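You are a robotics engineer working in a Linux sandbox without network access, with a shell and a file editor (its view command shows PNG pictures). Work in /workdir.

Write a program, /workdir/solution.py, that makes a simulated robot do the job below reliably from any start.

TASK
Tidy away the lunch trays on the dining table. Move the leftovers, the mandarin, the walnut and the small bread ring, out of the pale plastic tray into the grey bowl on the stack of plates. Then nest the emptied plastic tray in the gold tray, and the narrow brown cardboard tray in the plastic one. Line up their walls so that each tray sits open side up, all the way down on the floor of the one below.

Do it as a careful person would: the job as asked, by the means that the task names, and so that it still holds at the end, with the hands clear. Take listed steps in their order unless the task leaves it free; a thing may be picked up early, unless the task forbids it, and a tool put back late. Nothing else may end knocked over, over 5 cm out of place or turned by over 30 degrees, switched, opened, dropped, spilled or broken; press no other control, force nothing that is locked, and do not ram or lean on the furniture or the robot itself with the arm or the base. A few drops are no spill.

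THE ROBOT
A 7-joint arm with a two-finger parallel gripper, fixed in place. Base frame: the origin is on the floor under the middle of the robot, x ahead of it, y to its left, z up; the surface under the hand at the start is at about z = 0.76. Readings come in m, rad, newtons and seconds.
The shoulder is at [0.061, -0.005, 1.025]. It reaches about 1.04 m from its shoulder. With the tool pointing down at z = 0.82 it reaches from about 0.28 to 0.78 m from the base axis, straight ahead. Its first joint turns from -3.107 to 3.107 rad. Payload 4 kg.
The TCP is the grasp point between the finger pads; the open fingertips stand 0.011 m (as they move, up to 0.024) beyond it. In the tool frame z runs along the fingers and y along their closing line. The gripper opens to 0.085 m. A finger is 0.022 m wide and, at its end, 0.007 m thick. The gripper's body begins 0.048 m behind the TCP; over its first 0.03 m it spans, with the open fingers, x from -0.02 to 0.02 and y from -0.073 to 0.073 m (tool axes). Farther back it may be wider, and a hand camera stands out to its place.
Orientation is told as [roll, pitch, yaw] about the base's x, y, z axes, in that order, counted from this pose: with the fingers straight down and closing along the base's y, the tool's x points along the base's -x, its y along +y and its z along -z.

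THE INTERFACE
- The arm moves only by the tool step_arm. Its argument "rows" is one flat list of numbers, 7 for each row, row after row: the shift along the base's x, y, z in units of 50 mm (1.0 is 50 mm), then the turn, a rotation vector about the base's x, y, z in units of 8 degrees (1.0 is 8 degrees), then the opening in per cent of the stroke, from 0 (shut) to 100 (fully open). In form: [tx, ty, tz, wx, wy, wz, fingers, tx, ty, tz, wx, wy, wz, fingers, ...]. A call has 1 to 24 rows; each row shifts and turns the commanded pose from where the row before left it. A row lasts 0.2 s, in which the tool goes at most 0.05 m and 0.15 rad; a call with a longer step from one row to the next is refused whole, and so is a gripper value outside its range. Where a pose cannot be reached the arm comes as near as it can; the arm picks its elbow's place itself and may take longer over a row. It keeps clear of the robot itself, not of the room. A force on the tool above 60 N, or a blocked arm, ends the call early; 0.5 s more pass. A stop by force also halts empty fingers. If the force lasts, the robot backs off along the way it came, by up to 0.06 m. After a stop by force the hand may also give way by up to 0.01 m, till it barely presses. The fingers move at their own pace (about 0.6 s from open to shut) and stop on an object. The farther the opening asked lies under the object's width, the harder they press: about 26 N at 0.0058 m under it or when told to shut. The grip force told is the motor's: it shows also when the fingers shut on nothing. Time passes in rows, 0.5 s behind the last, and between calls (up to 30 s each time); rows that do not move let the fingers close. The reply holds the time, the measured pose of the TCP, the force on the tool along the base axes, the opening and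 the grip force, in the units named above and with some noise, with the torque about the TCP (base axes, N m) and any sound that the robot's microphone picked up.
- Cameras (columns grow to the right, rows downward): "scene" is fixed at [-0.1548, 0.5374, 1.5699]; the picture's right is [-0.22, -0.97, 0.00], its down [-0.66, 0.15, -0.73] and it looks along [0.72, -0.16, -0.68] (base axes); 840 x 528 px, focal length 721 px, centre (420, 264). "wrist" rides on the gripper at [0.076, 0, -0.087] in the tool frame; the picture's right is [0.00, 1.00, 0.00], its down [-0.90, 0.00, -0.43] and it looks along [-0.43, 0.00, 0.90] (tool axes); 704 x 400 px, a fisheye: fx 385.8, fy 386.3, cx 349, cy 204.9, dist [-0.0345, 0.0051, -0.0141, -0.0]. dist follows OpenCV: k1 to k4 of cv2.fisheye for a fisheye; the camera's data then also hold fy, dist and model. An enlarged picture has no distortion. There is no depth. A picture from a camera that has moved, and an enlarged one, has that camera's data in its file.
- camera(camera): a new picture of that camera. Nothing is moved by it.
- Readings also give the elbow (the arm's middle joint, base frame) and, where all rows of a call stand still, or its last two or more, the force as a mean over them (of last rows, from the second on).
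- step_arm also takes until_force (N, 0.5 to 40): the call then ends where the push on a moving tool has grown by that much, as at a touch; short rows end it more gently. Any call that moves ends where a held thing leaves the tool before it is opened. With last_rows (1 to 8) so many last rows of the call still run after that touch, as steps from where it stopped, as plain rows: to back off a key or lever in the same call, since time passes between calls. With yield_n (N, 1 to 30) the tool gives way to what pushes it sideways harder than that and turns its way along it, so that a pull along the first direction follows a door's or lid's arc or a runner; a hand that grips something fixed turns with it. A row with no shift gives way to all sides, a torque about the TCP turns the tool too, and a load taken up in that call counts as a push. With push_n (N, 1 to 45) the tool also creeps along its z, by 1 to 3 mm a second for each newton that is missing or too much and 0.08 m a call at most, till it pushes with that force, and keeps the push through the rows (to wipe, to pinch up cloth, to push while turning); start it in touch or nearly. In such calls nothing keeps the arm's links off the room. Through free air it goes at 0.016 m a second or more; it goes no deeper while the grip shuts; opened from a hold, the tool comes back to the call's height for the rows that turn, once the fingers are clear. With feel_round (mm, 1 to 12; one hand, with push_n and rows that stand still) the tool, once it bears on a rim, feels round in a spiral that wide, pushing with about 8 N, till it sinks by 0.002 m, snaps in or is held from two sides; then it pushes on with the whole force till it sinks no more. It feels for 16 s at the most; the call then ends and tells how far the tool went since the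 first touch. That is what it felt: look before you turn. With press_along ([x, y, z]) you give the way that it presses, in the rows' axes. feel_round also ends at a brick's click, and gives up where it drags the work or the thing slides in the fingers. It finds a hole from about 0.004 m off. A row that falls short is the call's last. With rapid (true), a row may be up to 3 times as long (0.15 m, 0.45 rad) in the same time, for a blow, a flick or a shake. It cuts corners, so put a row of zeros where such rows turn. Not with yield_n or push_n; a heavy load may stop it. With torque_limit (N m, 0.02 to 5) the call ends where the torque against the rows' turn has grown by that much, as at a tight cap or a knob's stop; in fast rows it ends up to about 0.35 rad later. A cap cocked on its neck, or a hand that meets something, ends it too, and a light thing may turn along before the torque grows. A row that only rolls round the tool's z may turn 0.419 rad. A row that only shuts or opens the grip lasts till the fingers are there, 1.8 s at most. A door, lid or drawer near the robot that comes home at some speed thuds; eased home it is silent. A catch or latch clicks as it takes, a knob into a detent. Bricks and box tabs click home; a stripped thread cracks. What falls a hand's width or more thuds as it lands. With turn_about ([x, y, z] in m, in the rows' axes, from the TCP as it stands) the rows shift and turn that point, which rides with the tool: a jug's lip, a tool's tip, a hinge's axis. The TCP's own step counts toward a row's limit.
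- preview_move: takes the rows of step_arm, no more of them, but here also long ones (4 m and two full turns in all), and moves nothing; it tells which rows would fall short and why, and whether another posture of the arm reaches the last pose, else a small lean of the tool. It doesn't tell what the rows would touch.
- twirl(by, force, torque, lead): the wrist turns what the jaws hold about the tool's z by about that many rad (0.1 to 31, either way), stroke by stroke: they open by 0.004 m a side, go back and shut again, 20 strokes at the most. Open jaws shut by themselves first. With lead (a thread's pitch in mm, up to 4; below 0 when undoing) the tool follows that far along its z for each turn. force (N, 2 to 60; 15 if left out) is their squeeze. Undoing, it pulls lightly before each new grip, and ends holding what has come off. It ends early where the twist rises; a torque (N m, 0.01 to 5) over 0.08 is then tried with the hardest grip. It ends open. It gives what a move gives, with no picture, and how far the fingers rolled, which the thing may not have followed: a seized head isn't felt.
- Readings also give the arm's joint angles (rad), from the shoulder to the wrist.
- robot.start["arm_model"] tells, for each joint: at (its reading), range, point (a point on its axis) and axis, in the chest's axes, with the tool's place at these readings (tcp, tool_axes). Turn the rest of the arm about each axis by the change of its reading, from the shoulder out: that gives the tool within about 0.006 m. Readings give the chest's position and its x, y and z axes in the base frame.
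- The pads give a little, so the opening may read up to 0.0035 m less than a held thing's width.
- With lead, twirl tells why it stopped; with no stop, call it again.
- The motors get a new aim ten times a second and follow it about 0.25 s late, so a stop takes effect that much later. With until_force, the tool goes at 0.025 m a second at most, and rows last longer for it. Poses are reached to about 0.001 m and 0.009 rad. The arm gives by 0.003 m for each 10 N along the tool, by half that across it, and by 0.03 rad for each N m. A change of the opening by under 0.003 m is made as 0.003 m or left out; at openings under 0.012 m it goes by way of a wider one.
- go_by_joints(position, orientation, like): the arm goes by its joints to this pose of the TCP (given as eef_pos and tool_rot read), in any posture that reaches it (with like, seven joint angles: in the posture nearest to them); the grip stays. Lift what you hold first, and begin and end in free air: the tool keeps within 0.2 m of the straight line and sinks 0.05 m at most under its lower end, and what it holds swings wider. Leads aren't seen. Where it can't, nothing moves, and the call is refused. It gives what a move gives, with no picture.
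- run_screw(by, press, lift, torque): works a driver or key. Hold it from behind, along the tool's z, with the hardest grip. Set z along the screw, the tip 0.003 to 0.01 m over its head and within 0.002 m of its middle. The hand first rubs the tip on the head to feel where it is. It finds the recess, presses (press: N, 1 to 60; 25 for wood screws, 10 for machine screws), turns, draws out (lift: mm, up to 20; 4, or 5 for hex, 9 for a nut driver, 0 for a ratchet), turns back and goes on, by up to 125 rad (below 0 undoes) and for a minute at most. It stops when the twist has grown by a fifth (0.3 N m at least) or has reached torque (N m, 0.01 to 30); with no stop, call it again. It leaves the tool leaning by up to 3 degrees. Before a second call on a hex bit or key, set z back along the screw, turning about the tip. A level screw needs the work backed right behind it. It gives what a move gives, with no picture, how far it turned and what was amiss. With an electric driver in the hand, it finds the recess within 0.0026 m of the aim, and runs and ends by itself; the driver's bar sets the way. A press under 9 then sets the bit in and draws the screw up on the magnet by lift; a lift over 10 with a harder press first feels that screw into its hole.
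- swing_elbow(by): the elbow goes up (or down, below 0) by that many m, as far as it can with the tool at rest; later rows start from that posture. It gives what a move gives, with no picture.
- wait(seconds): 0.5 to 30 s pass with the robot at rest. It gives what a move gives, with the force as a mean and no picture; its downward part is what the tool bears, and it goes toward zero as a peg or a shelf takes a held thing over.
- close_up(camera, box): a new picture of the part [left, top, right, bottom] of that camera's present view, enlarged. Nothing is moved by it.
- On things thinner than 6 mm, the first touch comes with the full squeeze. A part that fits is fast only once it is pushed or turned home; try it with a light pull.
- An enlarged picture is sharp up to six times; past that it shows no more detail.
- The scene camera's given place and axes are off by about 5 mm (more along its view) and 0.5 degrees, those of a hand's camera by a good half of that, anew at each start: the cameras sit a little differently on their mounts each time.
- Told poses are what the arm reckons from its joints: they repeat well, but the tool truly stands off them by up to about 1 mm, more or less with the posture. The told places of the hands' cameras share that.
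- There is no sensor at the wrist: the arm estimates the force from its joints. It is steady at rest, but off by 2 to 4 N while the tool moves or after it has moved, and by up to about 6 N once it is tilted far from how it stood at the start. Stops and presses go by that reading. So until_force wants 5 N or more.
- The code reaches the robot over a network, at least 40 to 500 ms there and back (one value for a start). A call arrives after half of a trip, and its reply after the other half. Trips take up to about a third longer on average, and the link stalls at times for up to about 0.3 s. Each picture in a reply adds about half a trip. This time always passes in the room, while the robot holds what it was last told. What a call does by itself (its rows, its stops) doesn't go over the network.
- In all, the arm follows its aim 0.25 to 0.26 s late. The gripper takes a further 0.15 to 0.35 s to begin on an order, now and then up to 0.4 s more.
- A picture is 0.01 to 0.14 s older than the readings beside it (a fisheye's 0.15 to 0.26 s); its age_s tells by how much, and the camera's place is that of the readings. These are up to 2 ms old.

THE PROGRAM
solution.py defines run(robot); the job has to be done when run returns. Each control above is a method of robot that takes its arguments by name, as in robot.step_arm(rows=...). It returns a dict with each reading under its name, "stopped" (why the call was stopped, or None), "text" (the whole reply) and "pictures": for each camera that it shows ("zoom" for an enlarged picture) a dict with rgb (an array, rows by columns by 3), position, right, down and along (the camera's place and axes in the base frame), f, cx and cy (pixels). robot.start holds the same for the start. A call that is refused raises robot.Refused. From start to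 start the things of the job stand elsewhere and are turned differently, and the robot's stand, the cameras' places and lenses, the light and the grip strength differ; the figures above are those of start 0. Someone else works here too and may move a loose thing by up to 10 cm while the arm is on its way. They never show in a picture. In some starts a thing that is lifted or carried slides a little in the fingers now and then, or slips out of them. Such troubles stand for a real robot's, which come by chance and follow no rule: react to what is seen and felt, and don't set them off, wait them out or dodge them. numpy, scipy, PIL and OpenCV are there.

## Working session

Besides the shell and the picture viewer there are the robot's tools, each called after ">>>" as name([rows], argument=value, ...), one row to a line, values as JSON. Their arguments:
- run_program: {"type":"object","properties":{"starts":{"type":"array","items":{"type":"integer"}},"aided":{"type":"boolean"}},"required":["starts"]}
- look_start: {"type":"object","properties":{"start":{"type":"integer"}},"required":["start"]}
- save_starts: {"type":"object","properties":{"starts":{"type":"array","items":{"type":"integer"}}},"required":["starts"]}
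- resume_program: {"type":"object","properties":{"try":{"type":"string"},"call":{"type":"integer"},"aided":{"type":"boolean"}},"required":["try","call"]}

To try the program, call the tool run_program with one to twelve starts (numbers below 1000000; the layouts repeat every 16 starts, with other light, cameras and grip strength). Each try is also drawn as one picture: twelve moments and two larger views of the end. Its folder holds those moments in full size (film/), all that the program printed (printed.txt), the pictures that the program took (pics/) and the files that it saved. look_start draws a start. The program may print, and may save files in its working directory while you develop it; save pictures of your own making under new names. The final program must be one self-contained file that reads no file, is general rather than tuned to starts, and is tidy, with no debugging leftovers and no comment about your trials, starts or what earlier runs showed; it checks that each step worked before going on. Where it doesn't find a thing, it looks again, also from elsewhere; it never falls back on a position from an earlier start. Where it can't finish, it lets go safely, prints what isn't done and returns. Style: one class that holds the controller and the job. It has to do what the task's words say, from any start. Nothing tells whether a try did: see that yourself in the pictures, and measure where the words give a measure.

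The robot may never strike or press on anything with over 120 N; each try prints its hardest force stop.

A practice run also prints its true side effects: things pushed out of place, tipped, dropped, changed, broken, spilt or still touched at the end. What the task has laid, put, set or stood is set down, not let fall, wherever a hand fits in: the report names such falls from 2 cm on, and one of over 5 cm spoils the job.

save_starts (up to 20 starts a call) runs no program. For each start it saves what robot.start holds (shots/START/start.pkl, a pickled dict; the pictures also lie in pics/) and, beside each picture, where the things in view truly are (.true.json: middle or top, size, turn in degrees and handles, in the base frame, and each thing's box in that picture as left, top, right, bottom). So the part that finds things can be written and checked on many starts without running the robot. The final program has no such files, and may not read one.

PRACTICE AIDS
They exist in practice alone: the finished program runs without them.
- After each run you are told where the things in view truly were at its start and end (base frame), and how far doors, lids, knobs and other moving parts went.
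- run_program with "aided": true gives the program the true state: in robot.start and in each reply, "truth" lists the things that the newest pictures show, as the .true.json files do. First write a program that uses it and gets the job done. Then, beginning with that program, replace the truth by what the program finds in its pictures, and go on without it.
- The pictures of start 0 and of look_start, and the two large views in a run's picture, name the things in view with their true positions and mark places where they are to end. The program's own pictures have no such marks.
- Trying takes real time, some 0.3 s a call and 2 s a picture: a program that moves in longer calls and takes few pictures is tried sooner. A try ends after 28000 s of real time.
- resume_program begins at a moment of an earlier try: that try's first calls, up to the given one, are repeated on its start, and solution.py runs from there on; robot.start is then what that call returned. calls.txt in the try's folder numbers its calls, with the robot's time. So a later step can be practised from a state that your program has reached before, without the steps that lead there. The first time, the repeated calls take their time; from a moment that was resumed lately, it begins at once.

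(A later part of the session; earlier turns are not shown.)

```bash
cd /workdir && cp src/main.py solution.py && cmp src/main.py solution.py && awk 'length>120' src/main.py | wc -l && wc -l solution.py && sed -n 1,420p solution.py
```

```text
0
1188 solution.py
"""Tidy the lunch trays: the leftovers into the bowl, then the three trays into one another.

Poses are 4 x 4 matrices in the base frame. The pose of a tray or a dish lies in the middle of its rim,
that of a leftover in its centre; x runs along the length and z up.
"""
from collections import namedtuple
from contextlib import suppress
from itertools import product
from types import SimpleNamespace

import cv2
import numpy as np
from scipy import ndimage
from scipy.optimize import least_squares
from scipy.spatial.transform import Rotation

# support: the share of its edges that a picture has to bear out.
Tray = namedtuple("Tray", "name length width height support")
# squeeze: how far under its width the jaws close. symmetry: how many equal grips there are in a full turn.
Leftover = namedtuple("Leftover", "name length width height squeeze symmetry")
Dish = namedtuple("Dish", "name radius rim_z")

TABLE_Z = 0.76
MIDDLE = np.array([0.5, 0.1, TABLE_Z])      # of the part of the table that is searched
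WALL = 0.004                # thickness of the trays' walls and floors
CORNER = 0.010              # radius of their corners
GOLD = Tray("gold tray", 0.220, 0.150, 0.020, 0.5)
PLASTIC = Tray("plastic tray", 0.200, 0.125, 0.025, 0.45)
CARDBOARD = Tray("cardboard tray", 0.190, 0.080, 0.022, 0.61)
TRAYS = (GOLD, PLASTIC, CARDBOARD)
BELOW = {PLASTIC: GOLD, CARDBOARD: PLASTIC}

MANDARIN = Leftover("mandarin", 0.056, 0.056, 0.044, 0.0045, 36)
WALNUT = Leftover("walnut", 0.038, 0.031, 0.027, 0.0055, 2)
RING = Leftover("bread ring", 0.045, 0.045, 0.011, 0.0029, 6)
LEFTOVERS = (MANDARIN, WALNUT, RING)

BOWL = Dish("bowl", 0.078, TABLE_Z + 0.078)
PLATES = Dish("stack of plates", 0.1035, TABLE_Z + 0.028)       # the rim is that of the top plate
MAT_RADIUS = 0.199
# The upper surfaces of the dishes, as (distance from the axis, height above the table).
CUTS = {BOWL: np.array([(0, 0.018), (0.036, 0.018), (0.047, 0.023), (0.057, 0.033), (0.068, 0.050), (0.078, 0.078),
                        (0.082, 0.078), (0.0821, 0)]),
        PLATES: np.array([(0.083, 0.012), (0.102, 0.029), (0.105, 0.029), (0.1051, 0.008), (0.115, 0.008),
                          (0.138, 0.025), (0.141, 0.025), (0.1411, 0.004), (MAT_RADIUS, 0.004), (0.2, 0)])}
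BERTHS = {MANDARIN: (0.026, 0), WALNUT: (-0.018, 0.024), RING: (-0.021, -0.021)}    # side by side in the bowl

STROKE = 0.085
DOWN = np.diag([1.0, -1.0, -1.0])           # tool axes with the fingers down and the camera towards +x
TOLD_ZERO = np.diag([-1.0, 1.0, -1.0])      # tool axes where the robot tells roll, pitch and yaw as zero
MAX_TWIST = 2.7                             # of the wrist, from the camera facing away from the robot
RELEASE = 0.007                             # how far the jaws open to let a leftover go
TOUCH = 7.5                                 # the force that ends a careful move
CARRY_Z = TABLE_Z + 0.045                   # underside of a carried thing: low, so that a slip does little harm
CLEAR_Z = TABLE_Z + 0.16                    # the empty hand crosses the table above this
SWEEP_Z = TABLE_Z + 0.31                    # the empty hand is above even the tall ornaments
PINCH_FROM_END = 0.072                      # a tray pinched here has its end right under the hand camera
SPOT_SCORE = 0.35                           # the least score of a template that counts as a sighting
ATTEMPTS = 6


# ---------------------------------------------------------------------------------------- geometry

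def wrap(angle):
    return (angle + np.pi) % (2 * np.pi) - np.pi


def turn(x=0.0, y=0.0, z=0.0):
    return Rotation.from_rotvec([x, y, z]).as_matrix()


def rotvec(rotation):
    return Rotation.from_matrix(rotation).as_rotvec()


def frame(position=(0, 0, 0), rotation=np.eye(3)):
    pose = np.eye(4)
    pose[:3, :3], pose[:3, 3] = rotation, position
    return pose


def nudge(six):
    return frame(six[:3], turn(*six[3:]))


def raised(pose, height):
    return frame((0, 0, height)) @ pose


def backed(tool, length):
    """A tool pose drawn back along its fingers."""
    return tool @ frame((0, 0, -length))


def carried(pose, points):
    return np.asarray(points) @ pose[:3, :3].T + pose[:3, 3]


def heading(pose):
    """The direction of the x axis about the vertical, for an upright or a downward frame."""
    up = np.sign(pose[2, 2])
    return np.arctan2(pose[1, 0] - up * pose[0, 1], pose[0, 0] + up * pose[1, 1])


def levelled(pose, height):
    return frame((*pose[:2, 3], height), turn(z=heading(pose)))


def distance(first, second):
    """The distance between two poses as seen from above."""
    return np.linalg.norm(first[:2, 3] - second[:2, 3])


def close(first, second, shift, angle):
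    return (np.linalg.norm(first[:3, 3] - second[:3, 3]) < shift
            and np.linalg.norm(rotvec(first[:3, :3].T @ second[:3, :3])) < angle)


def along_sight(view, pose, height):
    """The pose moved along the view's line of sight to that height."""
    eye = view.pose[:3, 3]
    return frame(eye + (pose[:3, 3] - eye) * (height - eye[2]) / (pose[2, 3] - eye[2]), pose[:3, :3])


def grid(xs, ys, zs):
    return np.array(list(product(xs, ys, zs)))


def outside_outline(tray, x, y):
    """How far points lie outside a tray's outline, in its own frame; negative inside."""
    dx, dy = np.abs(x) - tray.length / 2 + CORNER, np.abs(y) - tray.width / 2 + CORNER
    return np.hypot(np.maximum(dx, 0), np.maximum(dy, 0)) + np.minimum(np.maximum(dx, dy), 0) - CORNER


def body_points(thing):
    """The corners of a tray, or points all over a leftover, in its own frame."""
    if thing in TRAYS:
        return grid((-0.5, 0.5), (-0.5, 0.5), (-1, 0)) * (thing.length, thing.width, thing.height)
    azimuth, latitude, _ = grid(np.radians(range(0, 360, 20)), np.radians((-90, -65, -45, -25, 0, 45)), (0,)).T
    ball = np.c_[np.cos(azimuth) * np.cos(latitude), np.sin(azimuth) * np.cos(latitude), np.sin(latitude)]
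    tube = thing.height / 2 if thing is RING else thing.width / 2
    core = np.c_[np.cos(azimuth), np.sin(azimuth), 0 * azimuth] * (thing.length / 2 - tube, thing.width / 2 - tube, 0)
    return core + ball * (tube, tube, thing.height / 2)


def tip_reach(opening):
    """How far the fingertips stand beyond the TCP: they swing forward as they close."""
    return np.sqrt(0.057 ** 2 - (opening / 2 - 0.006) ** 2) - 0.0327


def hand_points(*openings):
    """Points on the underside of the fingers, the gripper's body and the camera, in the tool frame."""
    parts = [grid((-0.02, 0.02), (0, 0.025, 0.05, 0.073), (-0.048,)), grid((0.06, 0.1), (0, 0.04), (-0.06,))]
    for opening in openings:
        for outward, back in ((0, 0), (0.007, 0), (0.013, 0.018), (0.021, 0.036), (0.033, 0.048)):
            parts.append(grid(np.linspace(-0.011, 0.011, 5), (opening / 2 + outward,), (tip_reach(opening) - back,)))
    half = np.concatenate(parts)
    return np.r_[half, half * (1, -1, 1)]


def ground(places, points):
    """The height of the table, or of the highest known thing, at each point."""
    height = np.full(points.shape[:-1], TABLE_Z)
    for thing, pose in places.items():
        x, y = np.moveaxis((points[..., :2] - pose[:2, 3]) @ np.linalg.inv(pose[:2, :2]).T, -1, 0)
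        if thing in CUTS:
            top = TABLE_Z + np.interp(np.hypot(x, y), *CUTS[thing].T)
        elif thing in TRAYS:
            out, rim = outside_outline(thing, x, y), pose[2, 3] + pose[2, 0] * x + pose[2, 1] * y
            top = np.select([out > 0, out > -WALL], [0, rim], rim - thing.height + WALL)
        else:
            within = np.maximum(1 - (2 * x / thing.length) ** 2 - (2 * y / thing.width) ** 2, 0)
            top = np.where(within > 0, pose[2, 3] + thing.height / 2 * np.sqrt(within), 0)
        height = np.maximum(height, top)
    return height


def overlap(places, points, margin):
    """How far the points have to rise to clear everything, with that margin to the sides."""
    angles = np.radians(range(0, 360, 60))
    around = points[:, None] + margin * np.c_[np.cos(angles), np.sin(angles), 0 * angles]
    return (ground(places, around) - around[..., 2]).max()


def intrusion(bowl, points):
    """How far the points have to move out from the bowl's axis to clear its overhanging wall."""
    radii, heights = CUTS[BOWL][1:6].T
    wall = np.interp(points[:, 2] - TABLE_Z, heights, radii) + 0.008
    low = points[:, 2] < BOWL.rim_z + 0.015
    return (wall - np.linalg.norm(points[:, :2] - bowl[:2, 3], axis=1)).max(initial=0, where=low)


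# ---------------------------------------------------------------------------------------- pictures

def make_view(picture, mount=np.eye(4)):
    """A picture with its colours scaled so that white is 1, its camera, and a mask of what is in sight."""
    rgb = picture["rgb"].astype(np.float32)
    colours = cv2.resize(rgb, None, fx=0.125, fy=0.125, interpolation=cv2.INTER_AREA).reshape(-1, 3) + 1
    cast = np.abs(np.log(colours[:, 0] / colours[:, 2]))
    greys = colours[cast <= max(0.4, cast.min())]
    lightness = greys.sum(1)
    white = np.median(greys[lightness >= np.percentile(lightness, 70)], axis=0)
    axes = Rotation.from_matrix(np.array([picture["right"], picture["down"], picture["along"]]).T).as_matrix()
    return SimpleNamespace(rgb=cv2.GaussianBlur(rgb / white, (0, 0), 0.6), seen=np.ones(rgb.shape[:2], np.float32),
                           pose=frame(picture["position"], axes) @ mount, dist=picture.get("dist"),
                           focal=np.array([picture["f"], picture.get("fy", picture["f"])]),
                           centre=np.array([picture["cx"], picture["cy"]]) - 0.5)


def project(view, points):
    local = carried(np.linalg.inv(view.pose), points)
    if view.dist is None:
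        return local[..., :2] / np.maximum(local[..., 2:], 1e-3) * view.focal + view.centre
    radius = np.maximum(np.hypot(local[..., 0], local[..., 1]), 1e-9)
    angle = np.minimum(np.arctan2(radius, local[..., 2]), 1.3)
    bent = angle * np.polyval([*view.dist[::-1], 1.0], angle ** 2)
    return local[..., :2] * (bent / radius)[..., None] * view.focal + view.centre


def altered(view, **changes):
    return SimpleNamespace(**{**vars(view), **changes})


def hide(view, pose, corners):
    """A copy of the view in which the convex body with these corners counts as unseen."""
    edges = corners[:, None, None] + np.linspace(0, 1, 9)[:, None] * (corners[None, :, None] - corners[:, None, None])
    hull = cv2.convexHull(project(view, carried(pose, edges.reshape(-1, 3))).astype(np.int32))
    return altered(view, seen=cv2.fillConvexPoly(view.seen.copy(), hull, 0.0))


def hide_fingers(view, tool, opening):
    pad, tip = opening / 2, tip_reach(opening)
    finger = grid((-0.014, 0.014), (pad - 0.003, pad + 0.015), (tip + 0.002, tip - 0.06))
    links = np.r_[grid((-0.018, 0.018), (pad, pad + 0.032), (tip - 0.046,)), grid((-0.018, 0.018), (0, 0.07), (-0.07,))]
    for corners, side in product((finger, links), (-1, 1)):
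        view = hide(view, tool, corners * (1, side, 1))
    return view


def sample(view, points):
    """The colours at a two-dimensional array of points, and where they are in sight."""
    pixels = project(view, points).astype(np.float32)
    rgb, seen = (cv2.remap(layer, pixels, None, cv2.INTER_LINEAR) for layer in (view.rgb, view.seen))
    return rgb, seen > 0.99


def ramp(value, low, high):
    """-1 at low, 1 at high."""
    return np.clip(2 * (value - low) / (high - low) - 1, -1, 1)


def top_view(view, centre, reach, cell):
    """The picture laid flat on the level plane through centre, as maps of lightness, hue and distance from it."""
    steps = np.arange(-round(reach / cell), round(reach / cell) + 1) * cell
    points = np.stack([*np.meshgrid(steps, steps), np.zeros((len(steps),) * 2)], -1) + centre
    rgb, seen = sample(view, points)
    red, green, blue = np.moveaxis(np.log(rgb + 0.06), -1, 0)
    return SimpleNamespace(points=points, cell=cell, seen=seen, light=(red + green + blue) / 3, warm=red - blue,
                           red=red - green, yellow=2 * green - red - blue, off=np.hypot(steps, steps[:, None]))


def ridges(top, width):
    """How much lighter each place is than its surroundings."""
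    seen = top.seen.astype(np.float32)
    around = [cv2.GaussianBlur(layer, (0, 0), width / top.cell) for layer in (top.light * seen, seen)]
    return top.light - around[0] / np.maximum(around[1], 1e-3)


def match(top, layers, outline, size, angles=(0.0,), allowed=True):
    """The pose at which a template scores best, or None if it scores too little. Each layer is
    (map, weight, band): the map's mean is taken where outline(x, y) lies within the band."""
    steps = np.arange(-round(size / top.cell), round(size / top.cell) + 1) * top.cell
    x, y = np.meshgrid(steps, steps)
    best, pose = SPOT_SCORE, None
    for angle in angles:
        out = outline(x * np.cos(angle) + y * np.sin(angle), y * np.cos(angle) - x * np.sin(angle))
        score = 0
        for values, weight, (low, high) in layers:
            band = ((out >= low) & (out <= high)).astype(np.float32)
            score = score + cv2.filter2D((values * top.seen).astype(np.float32), -1, weight * band / band.sum(),
                                         borderType=cv2.BORDER_CONSTANT)
        score = np.where(allowed, score, -1.0)
        peak = np.unravel_index(score.argmax(), score.shape)
        if score[peak] > best:
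            best, pose = score[peak], frame(top.points[peak], turn(z=angle))
    return pose


# ---------------------------------------------------------------------------------------- the dishes

def spot_mat(view, centre, reach):
    """The rough pose of the bowl, from the dark round mat that its plates stand on, or None."""
    top = top_view(view, (*centre[:2], TABLE_Z + 0.004), reach + MAT_RADIUS, 0.005)
    dark, plain = ramp(top.light, -0.4, -0.8), ramp(np.abs(top.warm), 0.6, 0.4)
    layers = [(np.minimum(dark, plain), 0.6, (-0.04, -0.005)), (np.minimum(-dark, plain), 0.4, (0.005, 0.03))]
    pose = match(top, layers, lambda x, y: np.hypot(x, y) - MAT_RADIUS, MAT_RADIUS + 0.03)
    return None if pose is None else levelled(pose, BOWL.rim_z)


def spot_dish(view, dish, centre, reach):
    """The pose of a dish, from the light line of its rim, or None."""
    top = top_view(view, (*centre[:2], dish.rim_z), reach + dish.radius + 0.01, 0.001)
    rim = ramp(ndimage.maximum_filter(ridges(top, 0.002), 3), 0.0, 0.2)
    layers = [(rim, 0.5, (-0.001, 0.001)), (rim, -0.5, (-0.012, -0.005))]
    return match(top, layers, lambda x, y: np.hypot(x, y) - dish.radius, dish.radius + 0.002, allowed=top.off <= reach)


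# ---------------------------------------------------------------------------------------- the leftovers

def leftover_colour(top, item):
    """How well each place has the leftover's colour, from -1 to 1."""
    tests = {MANDARIN: [(top.warm, 0.6, 0.9), (top.red, 0.34, 0.46)],
             WALNUT: [(top.warm, 0.20, 0.45), (top.red, 0.10, 0.20), (top.red, 0.52, 0.40), (top.yellow, 0.28, 0.16)],
             RING: [(top.warm, 0.30, 0.60), (top.red, 0.52, 0.40), (top.yellow, 0.06, 0.18), (top.yellow, 0.60, 0.45)]}
    return np.min([ramp(*test) for test in tests[item]], axis=0)


def spot_leftover(view, item, centre, reach):
    """The pose of a leftover that lies at about the height of centre, or None."""
    radius = (item.length + item.width) / 4
    top = top_view(view, centre, reach + radius + 0.012, 0.002)
    colour = leftover_colour(top, item)
    spill = np.maximum(colour, 0)
    layers = [(colour, 1.0, (-0.009 if item is RING else -radius, -0.003)), (spill, -1.0, (0.005, 0.012))]
    if item is RING:
        layers.append((spill, -1.0, (-radius, 0.005 - radius)))
    allowed = top.off <= reach
    for _ in range(10):
        rough = match(top, layers, lambda x, y: np.hypot(x, y) - radius, radius + 0.012, allowed=allowed)
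        if rough is None:
            break
        pose = outline_leftover(view, item, rough)
        if pose is not None:
            return pose
        allowed &= np.linalg.norm(top.points - rough[:3, 3], axis=-1) > radius
    return None


def sight_leftover(view, item, centre, reach):
    """Like spot_leftover, but the ring may also lie aslant, as it does where it leans on something."""
    pose = spot_leftover(view, item, centre, reach)
    for bearing in np.radians(range(0, 360, 60)) if item is RING else ():
        if pose is None:
            plane = frame(centre, turn(z=bearing) @ turn(y=0.55))
            slanted = altered(view, pose=np.linalg.inv(plane) @ view.pose)
            pose = spot_leftover(slanted, item, np.zeros(3), min(reach, 0.06))
            pose = None if pose is None else along_sight(view, frame(carried(plane, pose[:3, 3])), centre[2])
    return pose


def outline_leftover(view, item, pose):
    """The pose from the leftover's outline, with y the way in which it is narrowest; None where no outline
    of its size is seen."""
    radius = (item.length + item.width) / 4
    flattening = np.array([1, 1, item.height / 2 / radius])
    angles = np.radians(range(0, 360, 5))
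    waves = np.array([np.ones_like(angles), *(wave(k * angles) for k in (1, 2, 3) for wave in (np.cos, np.sin))]).T
    spokes = waves[:, 1:3]
    stiffness = np.array([0.1, 0.1, 0.1, 1, 1, 2, 2] if item is WALNUT else [0.1, 0.1, 0.1, 6, 6, 9, 9])
    radii = np.arange(0.6 * radius, radius + 0.012, 0.00025)
    for _ in range(3):
        centre = pose[:3, 3]
        facing = Rotation.align_vectors([(view.pose[:3, 3] - centre) / flattening], [(0, 0, 1)])[0].as_matrix()
        axes = facing.T[:2] * flattening
        rgb, seen = sample(view, centre + radii[:, None] * (spokes @ axes)[:, None])
        fall = -ndimage.gaussian_filter1d(np.log((rgb[..., 0] + 0.06) / (rgb[..., 2] + 0.06)), 3.0, order=1)
        fall *= ndimage.minimum_filter1d(seen, 17)
        found, weights = radii[fall.argmax(1)], np.clip(fall.max(1) / 0.025, 0, 1) ** 2
        shape = least_squares(lambda c: np.r_[weights * (radius + waves @ c - found), stiffness * c], np.zeros(7),
                              loss="soft_l1", f_scale=0.001).x
        pose = along_sight(view, frame(centre + shape[1:3] @ axes), centre[2])
    outline = radius + waves @ shape
    borne_out = (np.abs(outline - found) < 0.0015) & (weights > 0.5)
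    if borne_out.mean() < 0.5 or abs(shape[0]) > 0.25 * radius:
        return None
    widths = np.ptp((outline[:, None] * spokes) @ spokes.T, axis=0)
    return pose @ frame(rotation=turn(z=angles[widths.argmin()] - np.pi / 2))


# ---------------------------------------------------------------------------------------- the trays

def spot_tray(view, tray, centre, reach):
    """The rough pose of a tray whose rim lies at the height of centre, or None."""
    sunk = 0.0 if tray is PLASTIC else tray.height / 2
    size = np.hypot(tray.length, tray.width) / 2 + 0.02
    top = top_view(view, np.subtract(centre, (0, 0, sunk)), reach + size, 0.002 if reach < 0.3 else 0.003)
    pale = np.minimum(ramp(top.warm, 0.40, 0.20), ramp(top.light, -1.1, -0.7))
    if tray is PLASTIC:
        rim = ramp(ridges(top, 0.005), -0.07, 0.07)
        layers = [(rim, 0.45, (-WALL, 0)), (rim, -0.25, (-0.012, -0.007)), (pale, 0.3, (-0.05, 0))]
    else:
        hue = ramp(top.yellow, 0.1, 0.3) if tray is GOLD else ramp(top.yellow, 0.4, 0.2)
        layers = [(np.minimum(ramp(top.warm, 0.3, 0.5), hue), 0.6, (-0.009, -0.001)), (pale, 0.4, (0.007, 0.018))]
    pose = match(top, layers, lambda x, y: outside_outline(tray, x, y), size, np.radians(range(-90, 90, 3)),
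                 allowed=top.off <= reach)
    return None if pose is None else raised(pose, sunk)


def rim_edges(view, tray, pose, reach):
    """Points on the edges of a tray that the view shows, their outward normals, and how strongly the
    picture answers at each offset along the normal (1 is a clear edge)."""
    eye = carried(np.linalg.inv(pose), view.pose[:3, 3])
    half = np.array([tray.length, tray.width]) / 2
    edges = []
    for axis, side in product((0, 1), (-1, 1)):
        normal, along = side * np.eye(3)[axis], np.eye(3)[1 - axis]
        lines = [(0.0003, -0.0003 if eye @ normal < half[axis] else WALL - tray.height, 1)]
        if tray is PLASTIC:
            lines.append((WALL - 0.0003, -0.0003, -1))
        stretch = half[1 - axis] - CORNER - 0.003
        for (inset, height, falling), place in product(lines, np.linspace(-stretch, stretch, round(stretch / 0.0025))):
            edges.append([*(normal * (half[axis] - inset) + along * place + (0, 0, height)), *normal, *along, falling])
    points, normals, alongs, falling = np.split(np.array(edges), (3, 6, 9), axis=1)
    offsets = np.arange(-reach - 0.002, reach + 0.00201, 0.00025)
    across = points[:, None] + offsets[:, None] * normals[:, None]
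    rgb, seen = zip(*(sample(view, carried(pose, across + shift * alongs[:, None]))
                      for shift in np.linspace(-0.002, 0.002, 5)))
    red, _, blue = np.moveaxis(np.mean(rgb, 0), -1, 0)
    seen = ndimage.minimum_filter1d(np.all(seen, 0), 13)
    value = np.log(np.maximum(blue, 0.3)) / 0.05 if tray is PLASTIC else (red - blue) / 0.08
```

```bash
cd /workdir && sed -n 420,820p solution.py
```

```text
    value = np.log(np.maximum(blue, 0.3)) / 0.05 if tray is PLASTIC else (red - blue) / 0.08
    answer = -7.0 * falling * ndimage.gaussian_filter1d(value, 2.0, order=1) * seen
    shown = seen[:, len(offsets) // 2]
    return points[shown], normals[shown], offsets[8:-8], answer[shown, 8:-8]


def slide_onto_edges(view, tray, pose):
    """The pose shifted and turned a little in its own plane to where most edges answer."""
    points, normals, offsets, answer = rim_edges(view, tray, pose, 0.020)
    answer = ndimage.gaussian_filter1d(np.tanh(np.maximum(answer, 0) / 2), 2.0)
    shifts = np.arange(-0.012, 0.0121, 0.001)
    moves = grid(shifts, shifts, np.radians(np.arange(-5, 5.1, 0.5)))
    levers = np.c_[normals[:, :2], np.cross(points, normals)[:, 2]]
    columns = np.clip(np.round((moves @ levers.T - offsets[0]) / 0.00025).astype(int), 0, len(offsets) - 1)
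    x, y, angle = moves[answer[np.arange(len(points)), columns].sum(1).argmax()]
    return pose @ frame((x, y, 0), turn(z=angle))


def sight_edges(view, tray, pose, reach):
    """The strongest answer near each edge point, as a ray in the camera's frame."""
    points, normals, offsets, answer = rim_edges(view, tray, pose, reach)
    peak = answer.argmax(1)
    strength = answer.max(1) * ((peak > 0) & (peak < len(offsets) - 1))
    rays = carried(np.linalg.inv(view.pose) @ pose, points + offsets[peak, None] * normals)
    return SimpleNamespace(points=points, normals=normals, rays=rays, weight=np.clip(strength - 0.5, 0, 1))


def edge_misses(sights, camera, pose):
    """How far each sighted edge lies from the model's, in the tray's plane."""
    local = np.linalg.inv(pose) @ camera
    rays = sights.rays @ local[:3, :3].T
    hits = local[:3, 3] + rays * ((sights.points[:, 2] - local[2, 3]) / rays[:, 2])[:, None]
    return ((hits - sights.points) * sights.normals).sum(1)


def fit_tray(views, tray, guess, spread, mount_spread=(0,) * 6, pivot=np.zeros(3)):
    """Fit a tray's edges to the views. The spreads say how far the six coordinates of the tray and of the
    camera's mount may be off; 0 holds one fixed. The count tells how many edge points the pictures bear
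    out; the fit is sound if both the long and the short walls have their share."""
    scale = np.array([*spread, *mount_spread])
    free, state = scale > 0, np.zeros(12)

    def unpack(values):
        state[free] = values * scale[free]
        return guess @ frame(pivot) @ nudge(state[:6]) @ frame(-pivot), nudge(state[6:])

    def misses(values):
        pose, mount = unpack(values)
        return np.concatenate([edge_misses(s, view.pose @ mount, pose) for s, view in zip(sights, views)])

    def residuals(values):
        scaled = misses(values) / (reach / 4)
        return np.r_[weights * np.sign(scaled) * np.sqrt(np.log1p(scaled ** 2)) * 0.5, values]

    values = np.zeros(free.sum())
    for reach in (0.007, 0.004, 0.0025, 0.0025):
        pose, mount = unpack(values)
        sights = [sight_edges(altered(view, pose=view.pose @ mount), tray, pose, reach) for view in views]
        weights = np.concatenate([s.weight for s in sights])
        values = least_squares(residuals, values, max_nfev=30).x
    tolerance = 0.0008 + 0.013 * np.concatenate([(s.rays ** 2).sum(1) for s in sights])
    borne_out = (np.abs(misses(values)) < tolerance) & (weights > 0.2)
    at_ends = np.concatenate([s.normals[:, 0] != 0 for s in sights])
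    support = min(borne_out[walls].sum() / max(walls.sum(), 9) for walls in (at_ends, ~at_ends))
    pose, mount = unpack(values)
    return SimpleNamespace(pose=pose, mount=mount, count=borne_out.sum(), support=support,
                           sound=support >= 0.35 and borne_out.mean() >= tray.support)


def measure_tray(view, tray, guesses, height_spread):
    """The fit of a tray that lies flat like one of the level guesses, or else is propped on another one's rim."""
    flat = max((fit_tray([view], tray, slide_onto_edges(view, tray, guess), (0.02, 0.02, height_spread, 0, 0, 0.1))
                for guess in guesses), key=lambda fit: fit.count)
    best, props = flat, ((0.018, 0, 0), (0.01, 1, 0), (0.01, -1, 0), (0.01, 0, 1), (0.01, 0, -1))
    for guess, (rise, along, across) in product(guesses, props if flat.support < 0.9 else ()):
        slant = frame(rotation=turn(x=across * 0.02 / tray.width, y=along * 0.02 / tray.length))
        start = slide_onto_edges(view, tray, along_sight(view, guess, guess[2, 3] + rise) @ slant)
        fit = fit_tray([view], tray, start, (0.02, 0.02, 0.006, 0.08, 0.06, 0.1))
        if fit.count > max(1.15 * flat.count, best.count) and fit.pose[2, 3] > guess[2, 3] + 0.005:
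            best = fit
    return best


def fit_held_tray(view, tray, tool, taken):
    """The fit of a pinched tray, which may have slid or swung between the pads since it was taken."""
    guess, pads = tool @ taken, np.array([*np.linalg.inv(taken)[:2, 3], -0.007])
    spread = (0.004, 0.0015, 0.002, 0.015, 0.06, 0.008)
    best = steady = fit_tray([view], tray, guess, spread, pivot=pads)
    slides = product((-0.008, 0, 0.008), (0, 0.006), (-0.12, 0, 0.12)) if steady.support < 0.9 else ()
    for along, drop, swing in slides:
        start = guess @ frame(pads + (along, 0, -drop), turn(y=swing)) @ frame(-pads)
        fit = fit_tray([view], tray, start, spread, pivot=pads)
        if fit.sound and fit.count > max(1.3 * steady.count * steady.sound, best.count * best.sound):
            best = fit
    return best


class LunchTrays:
    """The arm's controller, what it knows of the table, and the job.

    A step that goes wrong raises RuntimeError and is tried again; a thing that is nowhere to be seen
    raises LookupError.
    """

    def __init__(self, robot):
        self.robot = robot
        self.state = robot.start
        self.opening = STROKE
        self.mount = np.eye(4)      # correction of the hand camera's told place
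        self.calibrated = False
        self.places = {}            # the pose of each thing as last seen
        self.held = None            # the thing in the jaws
        self.in_hand = None         # its pose in the tool frame
        self.taken = None           # that pose as it was at first
        self.home = None            # where it may be put back
        self.failed = []            # tool poses at which the fingers got no hold
        model = robot.start["arm_model"]
        shoulder, elbow, wrist = np.array(model["point"])[[1, 3, 5]]
        self.shoulder = np.array(robot.start["chest position"]) + shoulder
        self.upper_arm, self.forearm = np.linalg.norm(elbow - shoulder), np.linalg.norm(wrist - elbow)
        self.hand = np.linalg.norm(np.array(model["tcp"]) - wrist)
        self.near, self.far = (abs(self.upper_arm + self.forearm * np.exp(1j * bend)) for bend in (2.45, 0.35))

    # ------------------------------------------------------------------------------------ reach

    def tool(self):
        return frame(self.state["eef_pos"], Rotation.from_euler("xyz", self.state["tool_rot"]).as_matrix() @ TOLD_ZERO)

    def wrist(self, pose):
        return pose[:3, 3] - self.hand * pose[:3, 2]

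    def azimuth(self, point):
        return np.arctan2(point[1] - self.shoulder[1], point[0] - self.shoulder[0])

    def twist(self, pose):
        return wrap(heading(pose) - self.azimuth(self.wrist(pose)))

    def excess(self, pose):
        """How far the wrist would be beyond its comfortable reach; negative if too near."""
        span = np.linalg.norm(self.wrist(pose) - self.shoulder)
        return span - np.clip(span, self.near, self.far)

    def within_reach(self, pose, slack=0.0):
        """The pose shifted level towards or away from the robot until the arm reaches it."""
        arm, excess = self.wrist(pose) - self.shoulder, self.excess(pose)
        shift = (excess - np.clip(excess, -slack, slack)) * arm[:2] * np.linalg.norm(arm) / (arm[:2] @ arm[:2])
        return frame((*-shift, 0)) @ pose

    def aimed(self, point, head, local, headroom=0.0):
        """The tool pose with that heading that has the point at local in its frame. It leans as little as
        lets the arm reach it, and the headroom above it too."""
        azimuth = self.azimuth(point)
        for lean in sorted(np.arange(-0.5, 0.7, 0.02), key=abs):
            rotation = turn(lean * np.sin(azimuth), -lean * np.cos(azimuth)) @ turn(z=head) @ DOWN
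            pose = frame(point - rotation @ local, rotation)
            if self.excess(pose) == 0 and self.excess(raised(pose, headroom)) == 0:
                return pose
        raise RuntimeError("the place is out of reach")

    def awkwardness(self, pose):
        """A cost for the wrist's twist, beyond its limit or far from the present one, and for having failed before."""
        twist = self.twist(pose)
        return (max(abs(twist) - MAX_TWIST, 0) + 0.0005 * abs(twist - self.twist(self.tool()))
                + 0.02 * sum(close(pose, other, 0.004, 0.12) for other in self.failed))

    # ------------------------------------------------------------------------------------ moving

    def unfold(self):
        """Bring the arm into the elbow-up posture that suits all later moves, somewhere before the robot."""
        nearest = np.clip(self.azimuth(self.tool()[:3, 3]), -1.0, 1.0)
        twist = np.clip(self.state["joint angles"][6], -2.3, 2.3)
        arm = self.wrist(self.station(nearest, twist)) - self.shoulder
        bend = np.arccos((arm @ arm - self.upper_arm ** 2 - self.forearm ** 2) / (2 * self.upper_arm * self.forearm))
        lean = np.arctan2(np.hypot(*arm[:2]), arm[2]) - np.angle(self.upper_arm + self.forearm * np.exp(1j * bend))
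        for azimuth in nearest + np.array([0, -0.3, 0.3, -0.6, 0.6]):
            pose = self.station(azimuth, twist)
            with suppress(self.robot.Refused):
                self.state = self.robot.go_by_joints(
                    position=pose[:3, 3].tolist(),
                    orientation=Rotation.from_matrix(pose[:3, :3] @ TOLD_ZERO).as_euler("xyz").tolist(),
                    like=np.array([azimuth, lean, 0, bend, 0, np.pi - lean - bend, twist]).tolist())
                return
        self.move(self.station(nearest, twist))

    def station(self, azimuth, twist):
        """A tool pose high above the table."""
        position = self.shoulder[:2] + 0.45 * np.array([np.cos(azimuth), np.sin(azimuth)])
        return frame((*position, SWEEP_Z), turn(z=azimuth + twist) @ DOWN)

    def route(self, goal, step, floor):
        """Poses from here to the goal that take the TCP, or the held thing, along a straight line, no lower
        than floor(point). The wrist never turns through its limit."""
        pivot = self.in_hand[:3, 3] if self.held else np.zeros(3)

        def coordinates(pose):
            point, head = carried(pose, pivot), self.azimuth(self.wrist(pose)) + self.twist(pose)
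            return np.array([*point, head - self.azimuth(point), *rotvec(turn(z=-head) @ pose[:3, :3] @ DOWN)])

        def between(share):
            point, (twist,), lean = np.split(first + share * (last - first), (3, 4))
            point[2] = point[2] if floor is None else floor(point)
            rotation = turn(z=self.azimuth(point) + twist) @ turn(*lean) @ DOWN
            return self.within_reach(frame(point - rotation @ pivot, rotation), slack)

        start = self.tool()
        first, last = coordinates(start), coordinates(goal)
        slack = max(abs(self.excess(start)), abs(self.excess(goal)))
        for count in range(1, 200):
            shares = np.arange(1, count) / count
            path = [*map(between, shares - 0.08 * np.sin(2 * np.pi * shares)), goal]
            if all(close(a, b, step, min(0.145, 6 * step)) for a, b in zip([start, *path], path)):
                return path
        raise RuntimeError("there is no smooth way there")

    def follow(self, path, **options):
        """Run through the poses, one a row, and see that what is held stays so. False after a stop."""
        for first in range(0, len(path), 24):
            poses = [self.tool(), *path[first:first + 24]]
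            rows = [[*(b[:3, 3] - a[:3, 3]) / 0.05, *rotvec(b[:3, :3] @ a[:3, :3].T) / np.radians(8),
                     100 * self.opening / STROKE] for a, b in zip(poses, poses[1:])]
            self.state = self.robot.step_arm(rows=np.ravel(rows).tolist(), **options)
            self.check_hold()
            if self.state["stopped"]:
                return False
        return True

    def move(self, goal, step=0.04, floor=None):
        """Go to a pose through free air."""
        for _ in range(3):
            if self.follow(self.route(goal, step, floor)):
                if close(self.tool(), goal, 0.008, 0.04):
                    return
            elif "left the tool" not in self.state["stopped"]:
                break
        raise RuntimeError("the arm did not get where it was sent")

    def feel(self, goal, step=0.003):
        """Go slowly to a pose, or until something is touched. Returns how much higher the tool has ended."""
        for _ in range(3):
            arrived = self.follow(self.route(goal, step, None), until_force=TOUCH)
            if arrived or "left the tool" not in self.state["stopped"]:
                break
        return self.tool()[2, 3] - goal[2, 3]

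    def rise(self, height=CLEAR_Z):
        """Take the empty hand up, open it and bring a sagging elbow back to the top."""
        tool = self.tool()
        if tool[2, 3] < height - 0.01:
            self.move(self.within_reach(raised(tool, height - tool[2, 3])))
        self.opening = STROKE
        if abs(self.state["joint angles"][2]) > 0.4:
            with suppress(self.robot.Refused):
                self.state = self.robot.swing_elbow(by=0.2)

    # ------------------------------------------------------------------------------------ holding

    def grip(self, opening):
        """Set the jaws. Returns how far something holds them open beyond that."""
        self.opening = opening
        self.follow([self.tool()])
        return self.state["finger_gap"] - opening

    def take(self, thing):
        self.held, self.home, self.failed = thing, self.places.pop(thing), []
        self.in_hand = self.taken = np.linalg.inv(self.tool()) @ self.home

    def held_pose(self):
        return self.tool() @ self.in_hand

    def underside(self):
        return carried(self.held_pose(), body_points(self.held))[:, 2].min()

    def holding_at(self, pose):
        """The tool pose that brings the held thing to this pose."""
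        return pose @ np.linalg.inv(self.in_hand)

    def carry(self, goal):
        """Lift the held thing and take the tool to above the goal, low over the table and high over the bowl."""
        pivot, bowl = self.in_hand[:3, 3], self.places.get(BOWL)
        hanging = carried(self.tool(), pivot)[2] - self.underside()

        def floor(point):
            from_bowl = np.inf if bowl is None else distance(frame(point), bowl) - self.held.length / 2
            return np.interp(from_bowl, (0.11, 0.17), (BOWL.rim_z + 0.016, CARRY_Z)) + hanging

        def at_height(tool):
            point = carried(tool, pivot)
            return raised(tool, floor(point) - point[2])

        self.move(at_height(self.tool()), 0.012)
        self.move(at_height(goal), 0.03, floor)

    def part(self):
        """Note that the held thing now rests below the hand."""
        thing, pose = self.held, self.held_pose()
        self.places[thing], self.held = levelled(pose, self.resting_height(thing, pose)), None
        return thing

    def check_hold(self):
        if self.held and self.state["finger_gap"] < self.opening + 0.0012:
            raise RuntimeError(f"the {self.part().name} slipped out of the fingers")

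    def release(self, retreat):
        """Open the jaws just enough and draw them straight up."""
        thing = self.part()
        self.grip(0.012 if thing in TRAYS else self.state["finger_gap"] + RELEASE)
        self.move(raised(self.tool(), retreat), 0.012)

    def let_go(self):
        """Put what is held back where it came from, or else down where it is, and take the hand clear."""
        with suppress(RuntimeError, self.robot.Refused):
            if self.held:
                self.carry(self.holding_at(levelled(self.home, self.home[2, 3])))
        with suppress(RuntimeError, self.robot.Refused):
            if self.held:
                self.feel(raised(self.tool(), TABLE_Z - self.underside()), 0.004)
                self.release(0.04)
        with suppress(RuntimeError, self.robot.Refused):
            self.rise()

    # ------------------------------------------------------------------------------------ finding

    def all_but(self, *things):
        return {thing: pose for thing, pose in self.places.items() if thing not in things}

    def look(self):
        picture = self.robot.camera(camera="wrist")["pictures"]["wrist"]
        return hide_fingers(make_view(picture, self.mount), self.tool(), self.state["finger_gap"])

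    def look_at(self, pose, twist, height=0.17):
        point = pose[:3, 3]
        self.rise()
        self.move(self.aimed(point, self.azimuth(point) + np.clip(twist, -2.4, 2.4), (-0.025, 0, height)))
        return self.look()

    def on_plates(self, pose):
        return BOWL in self.places and 0.06 < distance(pose, self.places[BOWL]) < 0.17

    def outward(self, pose):
        """The direction from the bowl to a pose."""
        x, y = pose[:2, 3] - self.places[BOWL][:2, 3]
        return np.arctan2(y, x)

    def outer_twist(self, pose):
        """The twist that has the camera look under the bowl's rim at this pose."""
        return wrap(self.outward(pose) - self.azimuth(pose[:3, 3]))

    def resting_height(self, thing, pose):
        """The height of a thing's pose if it rests at this place."""
        if thing is BOWL:
            return BOWL.rim_z
        if thing in LEFTOVERS:
            above = (*LEFTOVERS, BOWL) if self.on_plates(pose) else LEFTOVERS
            around = pose[:3, 3] + 0.007 * grid((-1, 0, 1), (-1, 0, 1), (0,))
            return np.median(ground(self.all_but(*above), around)) + thing.height / 2
        below = BELOW.get(thing)
        if below in self.places and distance(pose, self.places[below]) < 0.03:
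            return self.resting_height(below, self.places[below]) - below.height + WALL + thing.height
        return TABLE_Z + thing.height

    def in_range(self, pose):
        return pose is not None and 0.15 < distance(pose, frame(self.shoulder)) < 0.92

    def spot(self, view, thing):
        """The rough pose of a thing anywhere on the table before the robot, or None."""
        if thing is BOWL:
            return spot_mat(view, MIDDLE, 0.8)
        if thing is PLASTIC:
            return self.spot_plastic(view)
        if thing in TRAYS:
            return spot_tray(view, thing, MIDDLE + (0, 0, thing.height), 0.7)
        return spot_leftover(view, thing, MIDDLE + (0, 0, 0.008 + thing.height / 2), 0.8)

    def spot_plastic(self, view):
        """The pale tray hardly stands out from afar. At first the mandarin marks it; any other sighting is
        checked from above the tall ornaments before the hand goes near."""
        rim = TABLE_Z + PLASTIC.height
        mandarin = None if MANDARIN in self.places else self.spot(view, MANDARIN)
        if mandarin is not None:
            return spot_tray(view, PLASTIC, (*mandarin[:2, 3], rim), 0.09)
        guess = spot_tray(view, PLASTIC, (*MIDDLE[:2], rim), 0.7)
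        if not self.in_range(guess):
            return None
        self.rise(SWEEP_Z)
        return self.measure(self.look_at(guess, self.twist(self.tool()), SWEEP_Z - rim), PLASTIC, guess, 0.14)

    def measure(self, view, thing, guess, reach):
        """The pose of a thing within reach of the guess, from a near view, or None."""
        guess = levelled(guess, self.resting_height(thing, guess))
        if thing is BOWL:
            return spot_dish(view, BOWL, guess[:3, 3], reach)
        if thing in LEFTOVERS:
            pose = sight_leftover(view, thing, guess[:3, 3], reach)
            return None if pose is None else along_sight(view, pose, self.resting_height(thing, pose))
        guesses, spotted = [guess], spot_tray(view, thing, guess[:3, 3], reach)
        if spotted is not None and not (distance(spotted, guess) < 0.008
                                        and abs(np.sin(heading(spotted) - heading(guess))) < 0.06):
            guesses.append(along_sight(view, spotted, self.resting_height(thing, spotted)))
        fit = measure_tray(view, thing, guesses, 0.001 if self.calibrated else 0.005)
        return fit.pose if fit.sound else None
```

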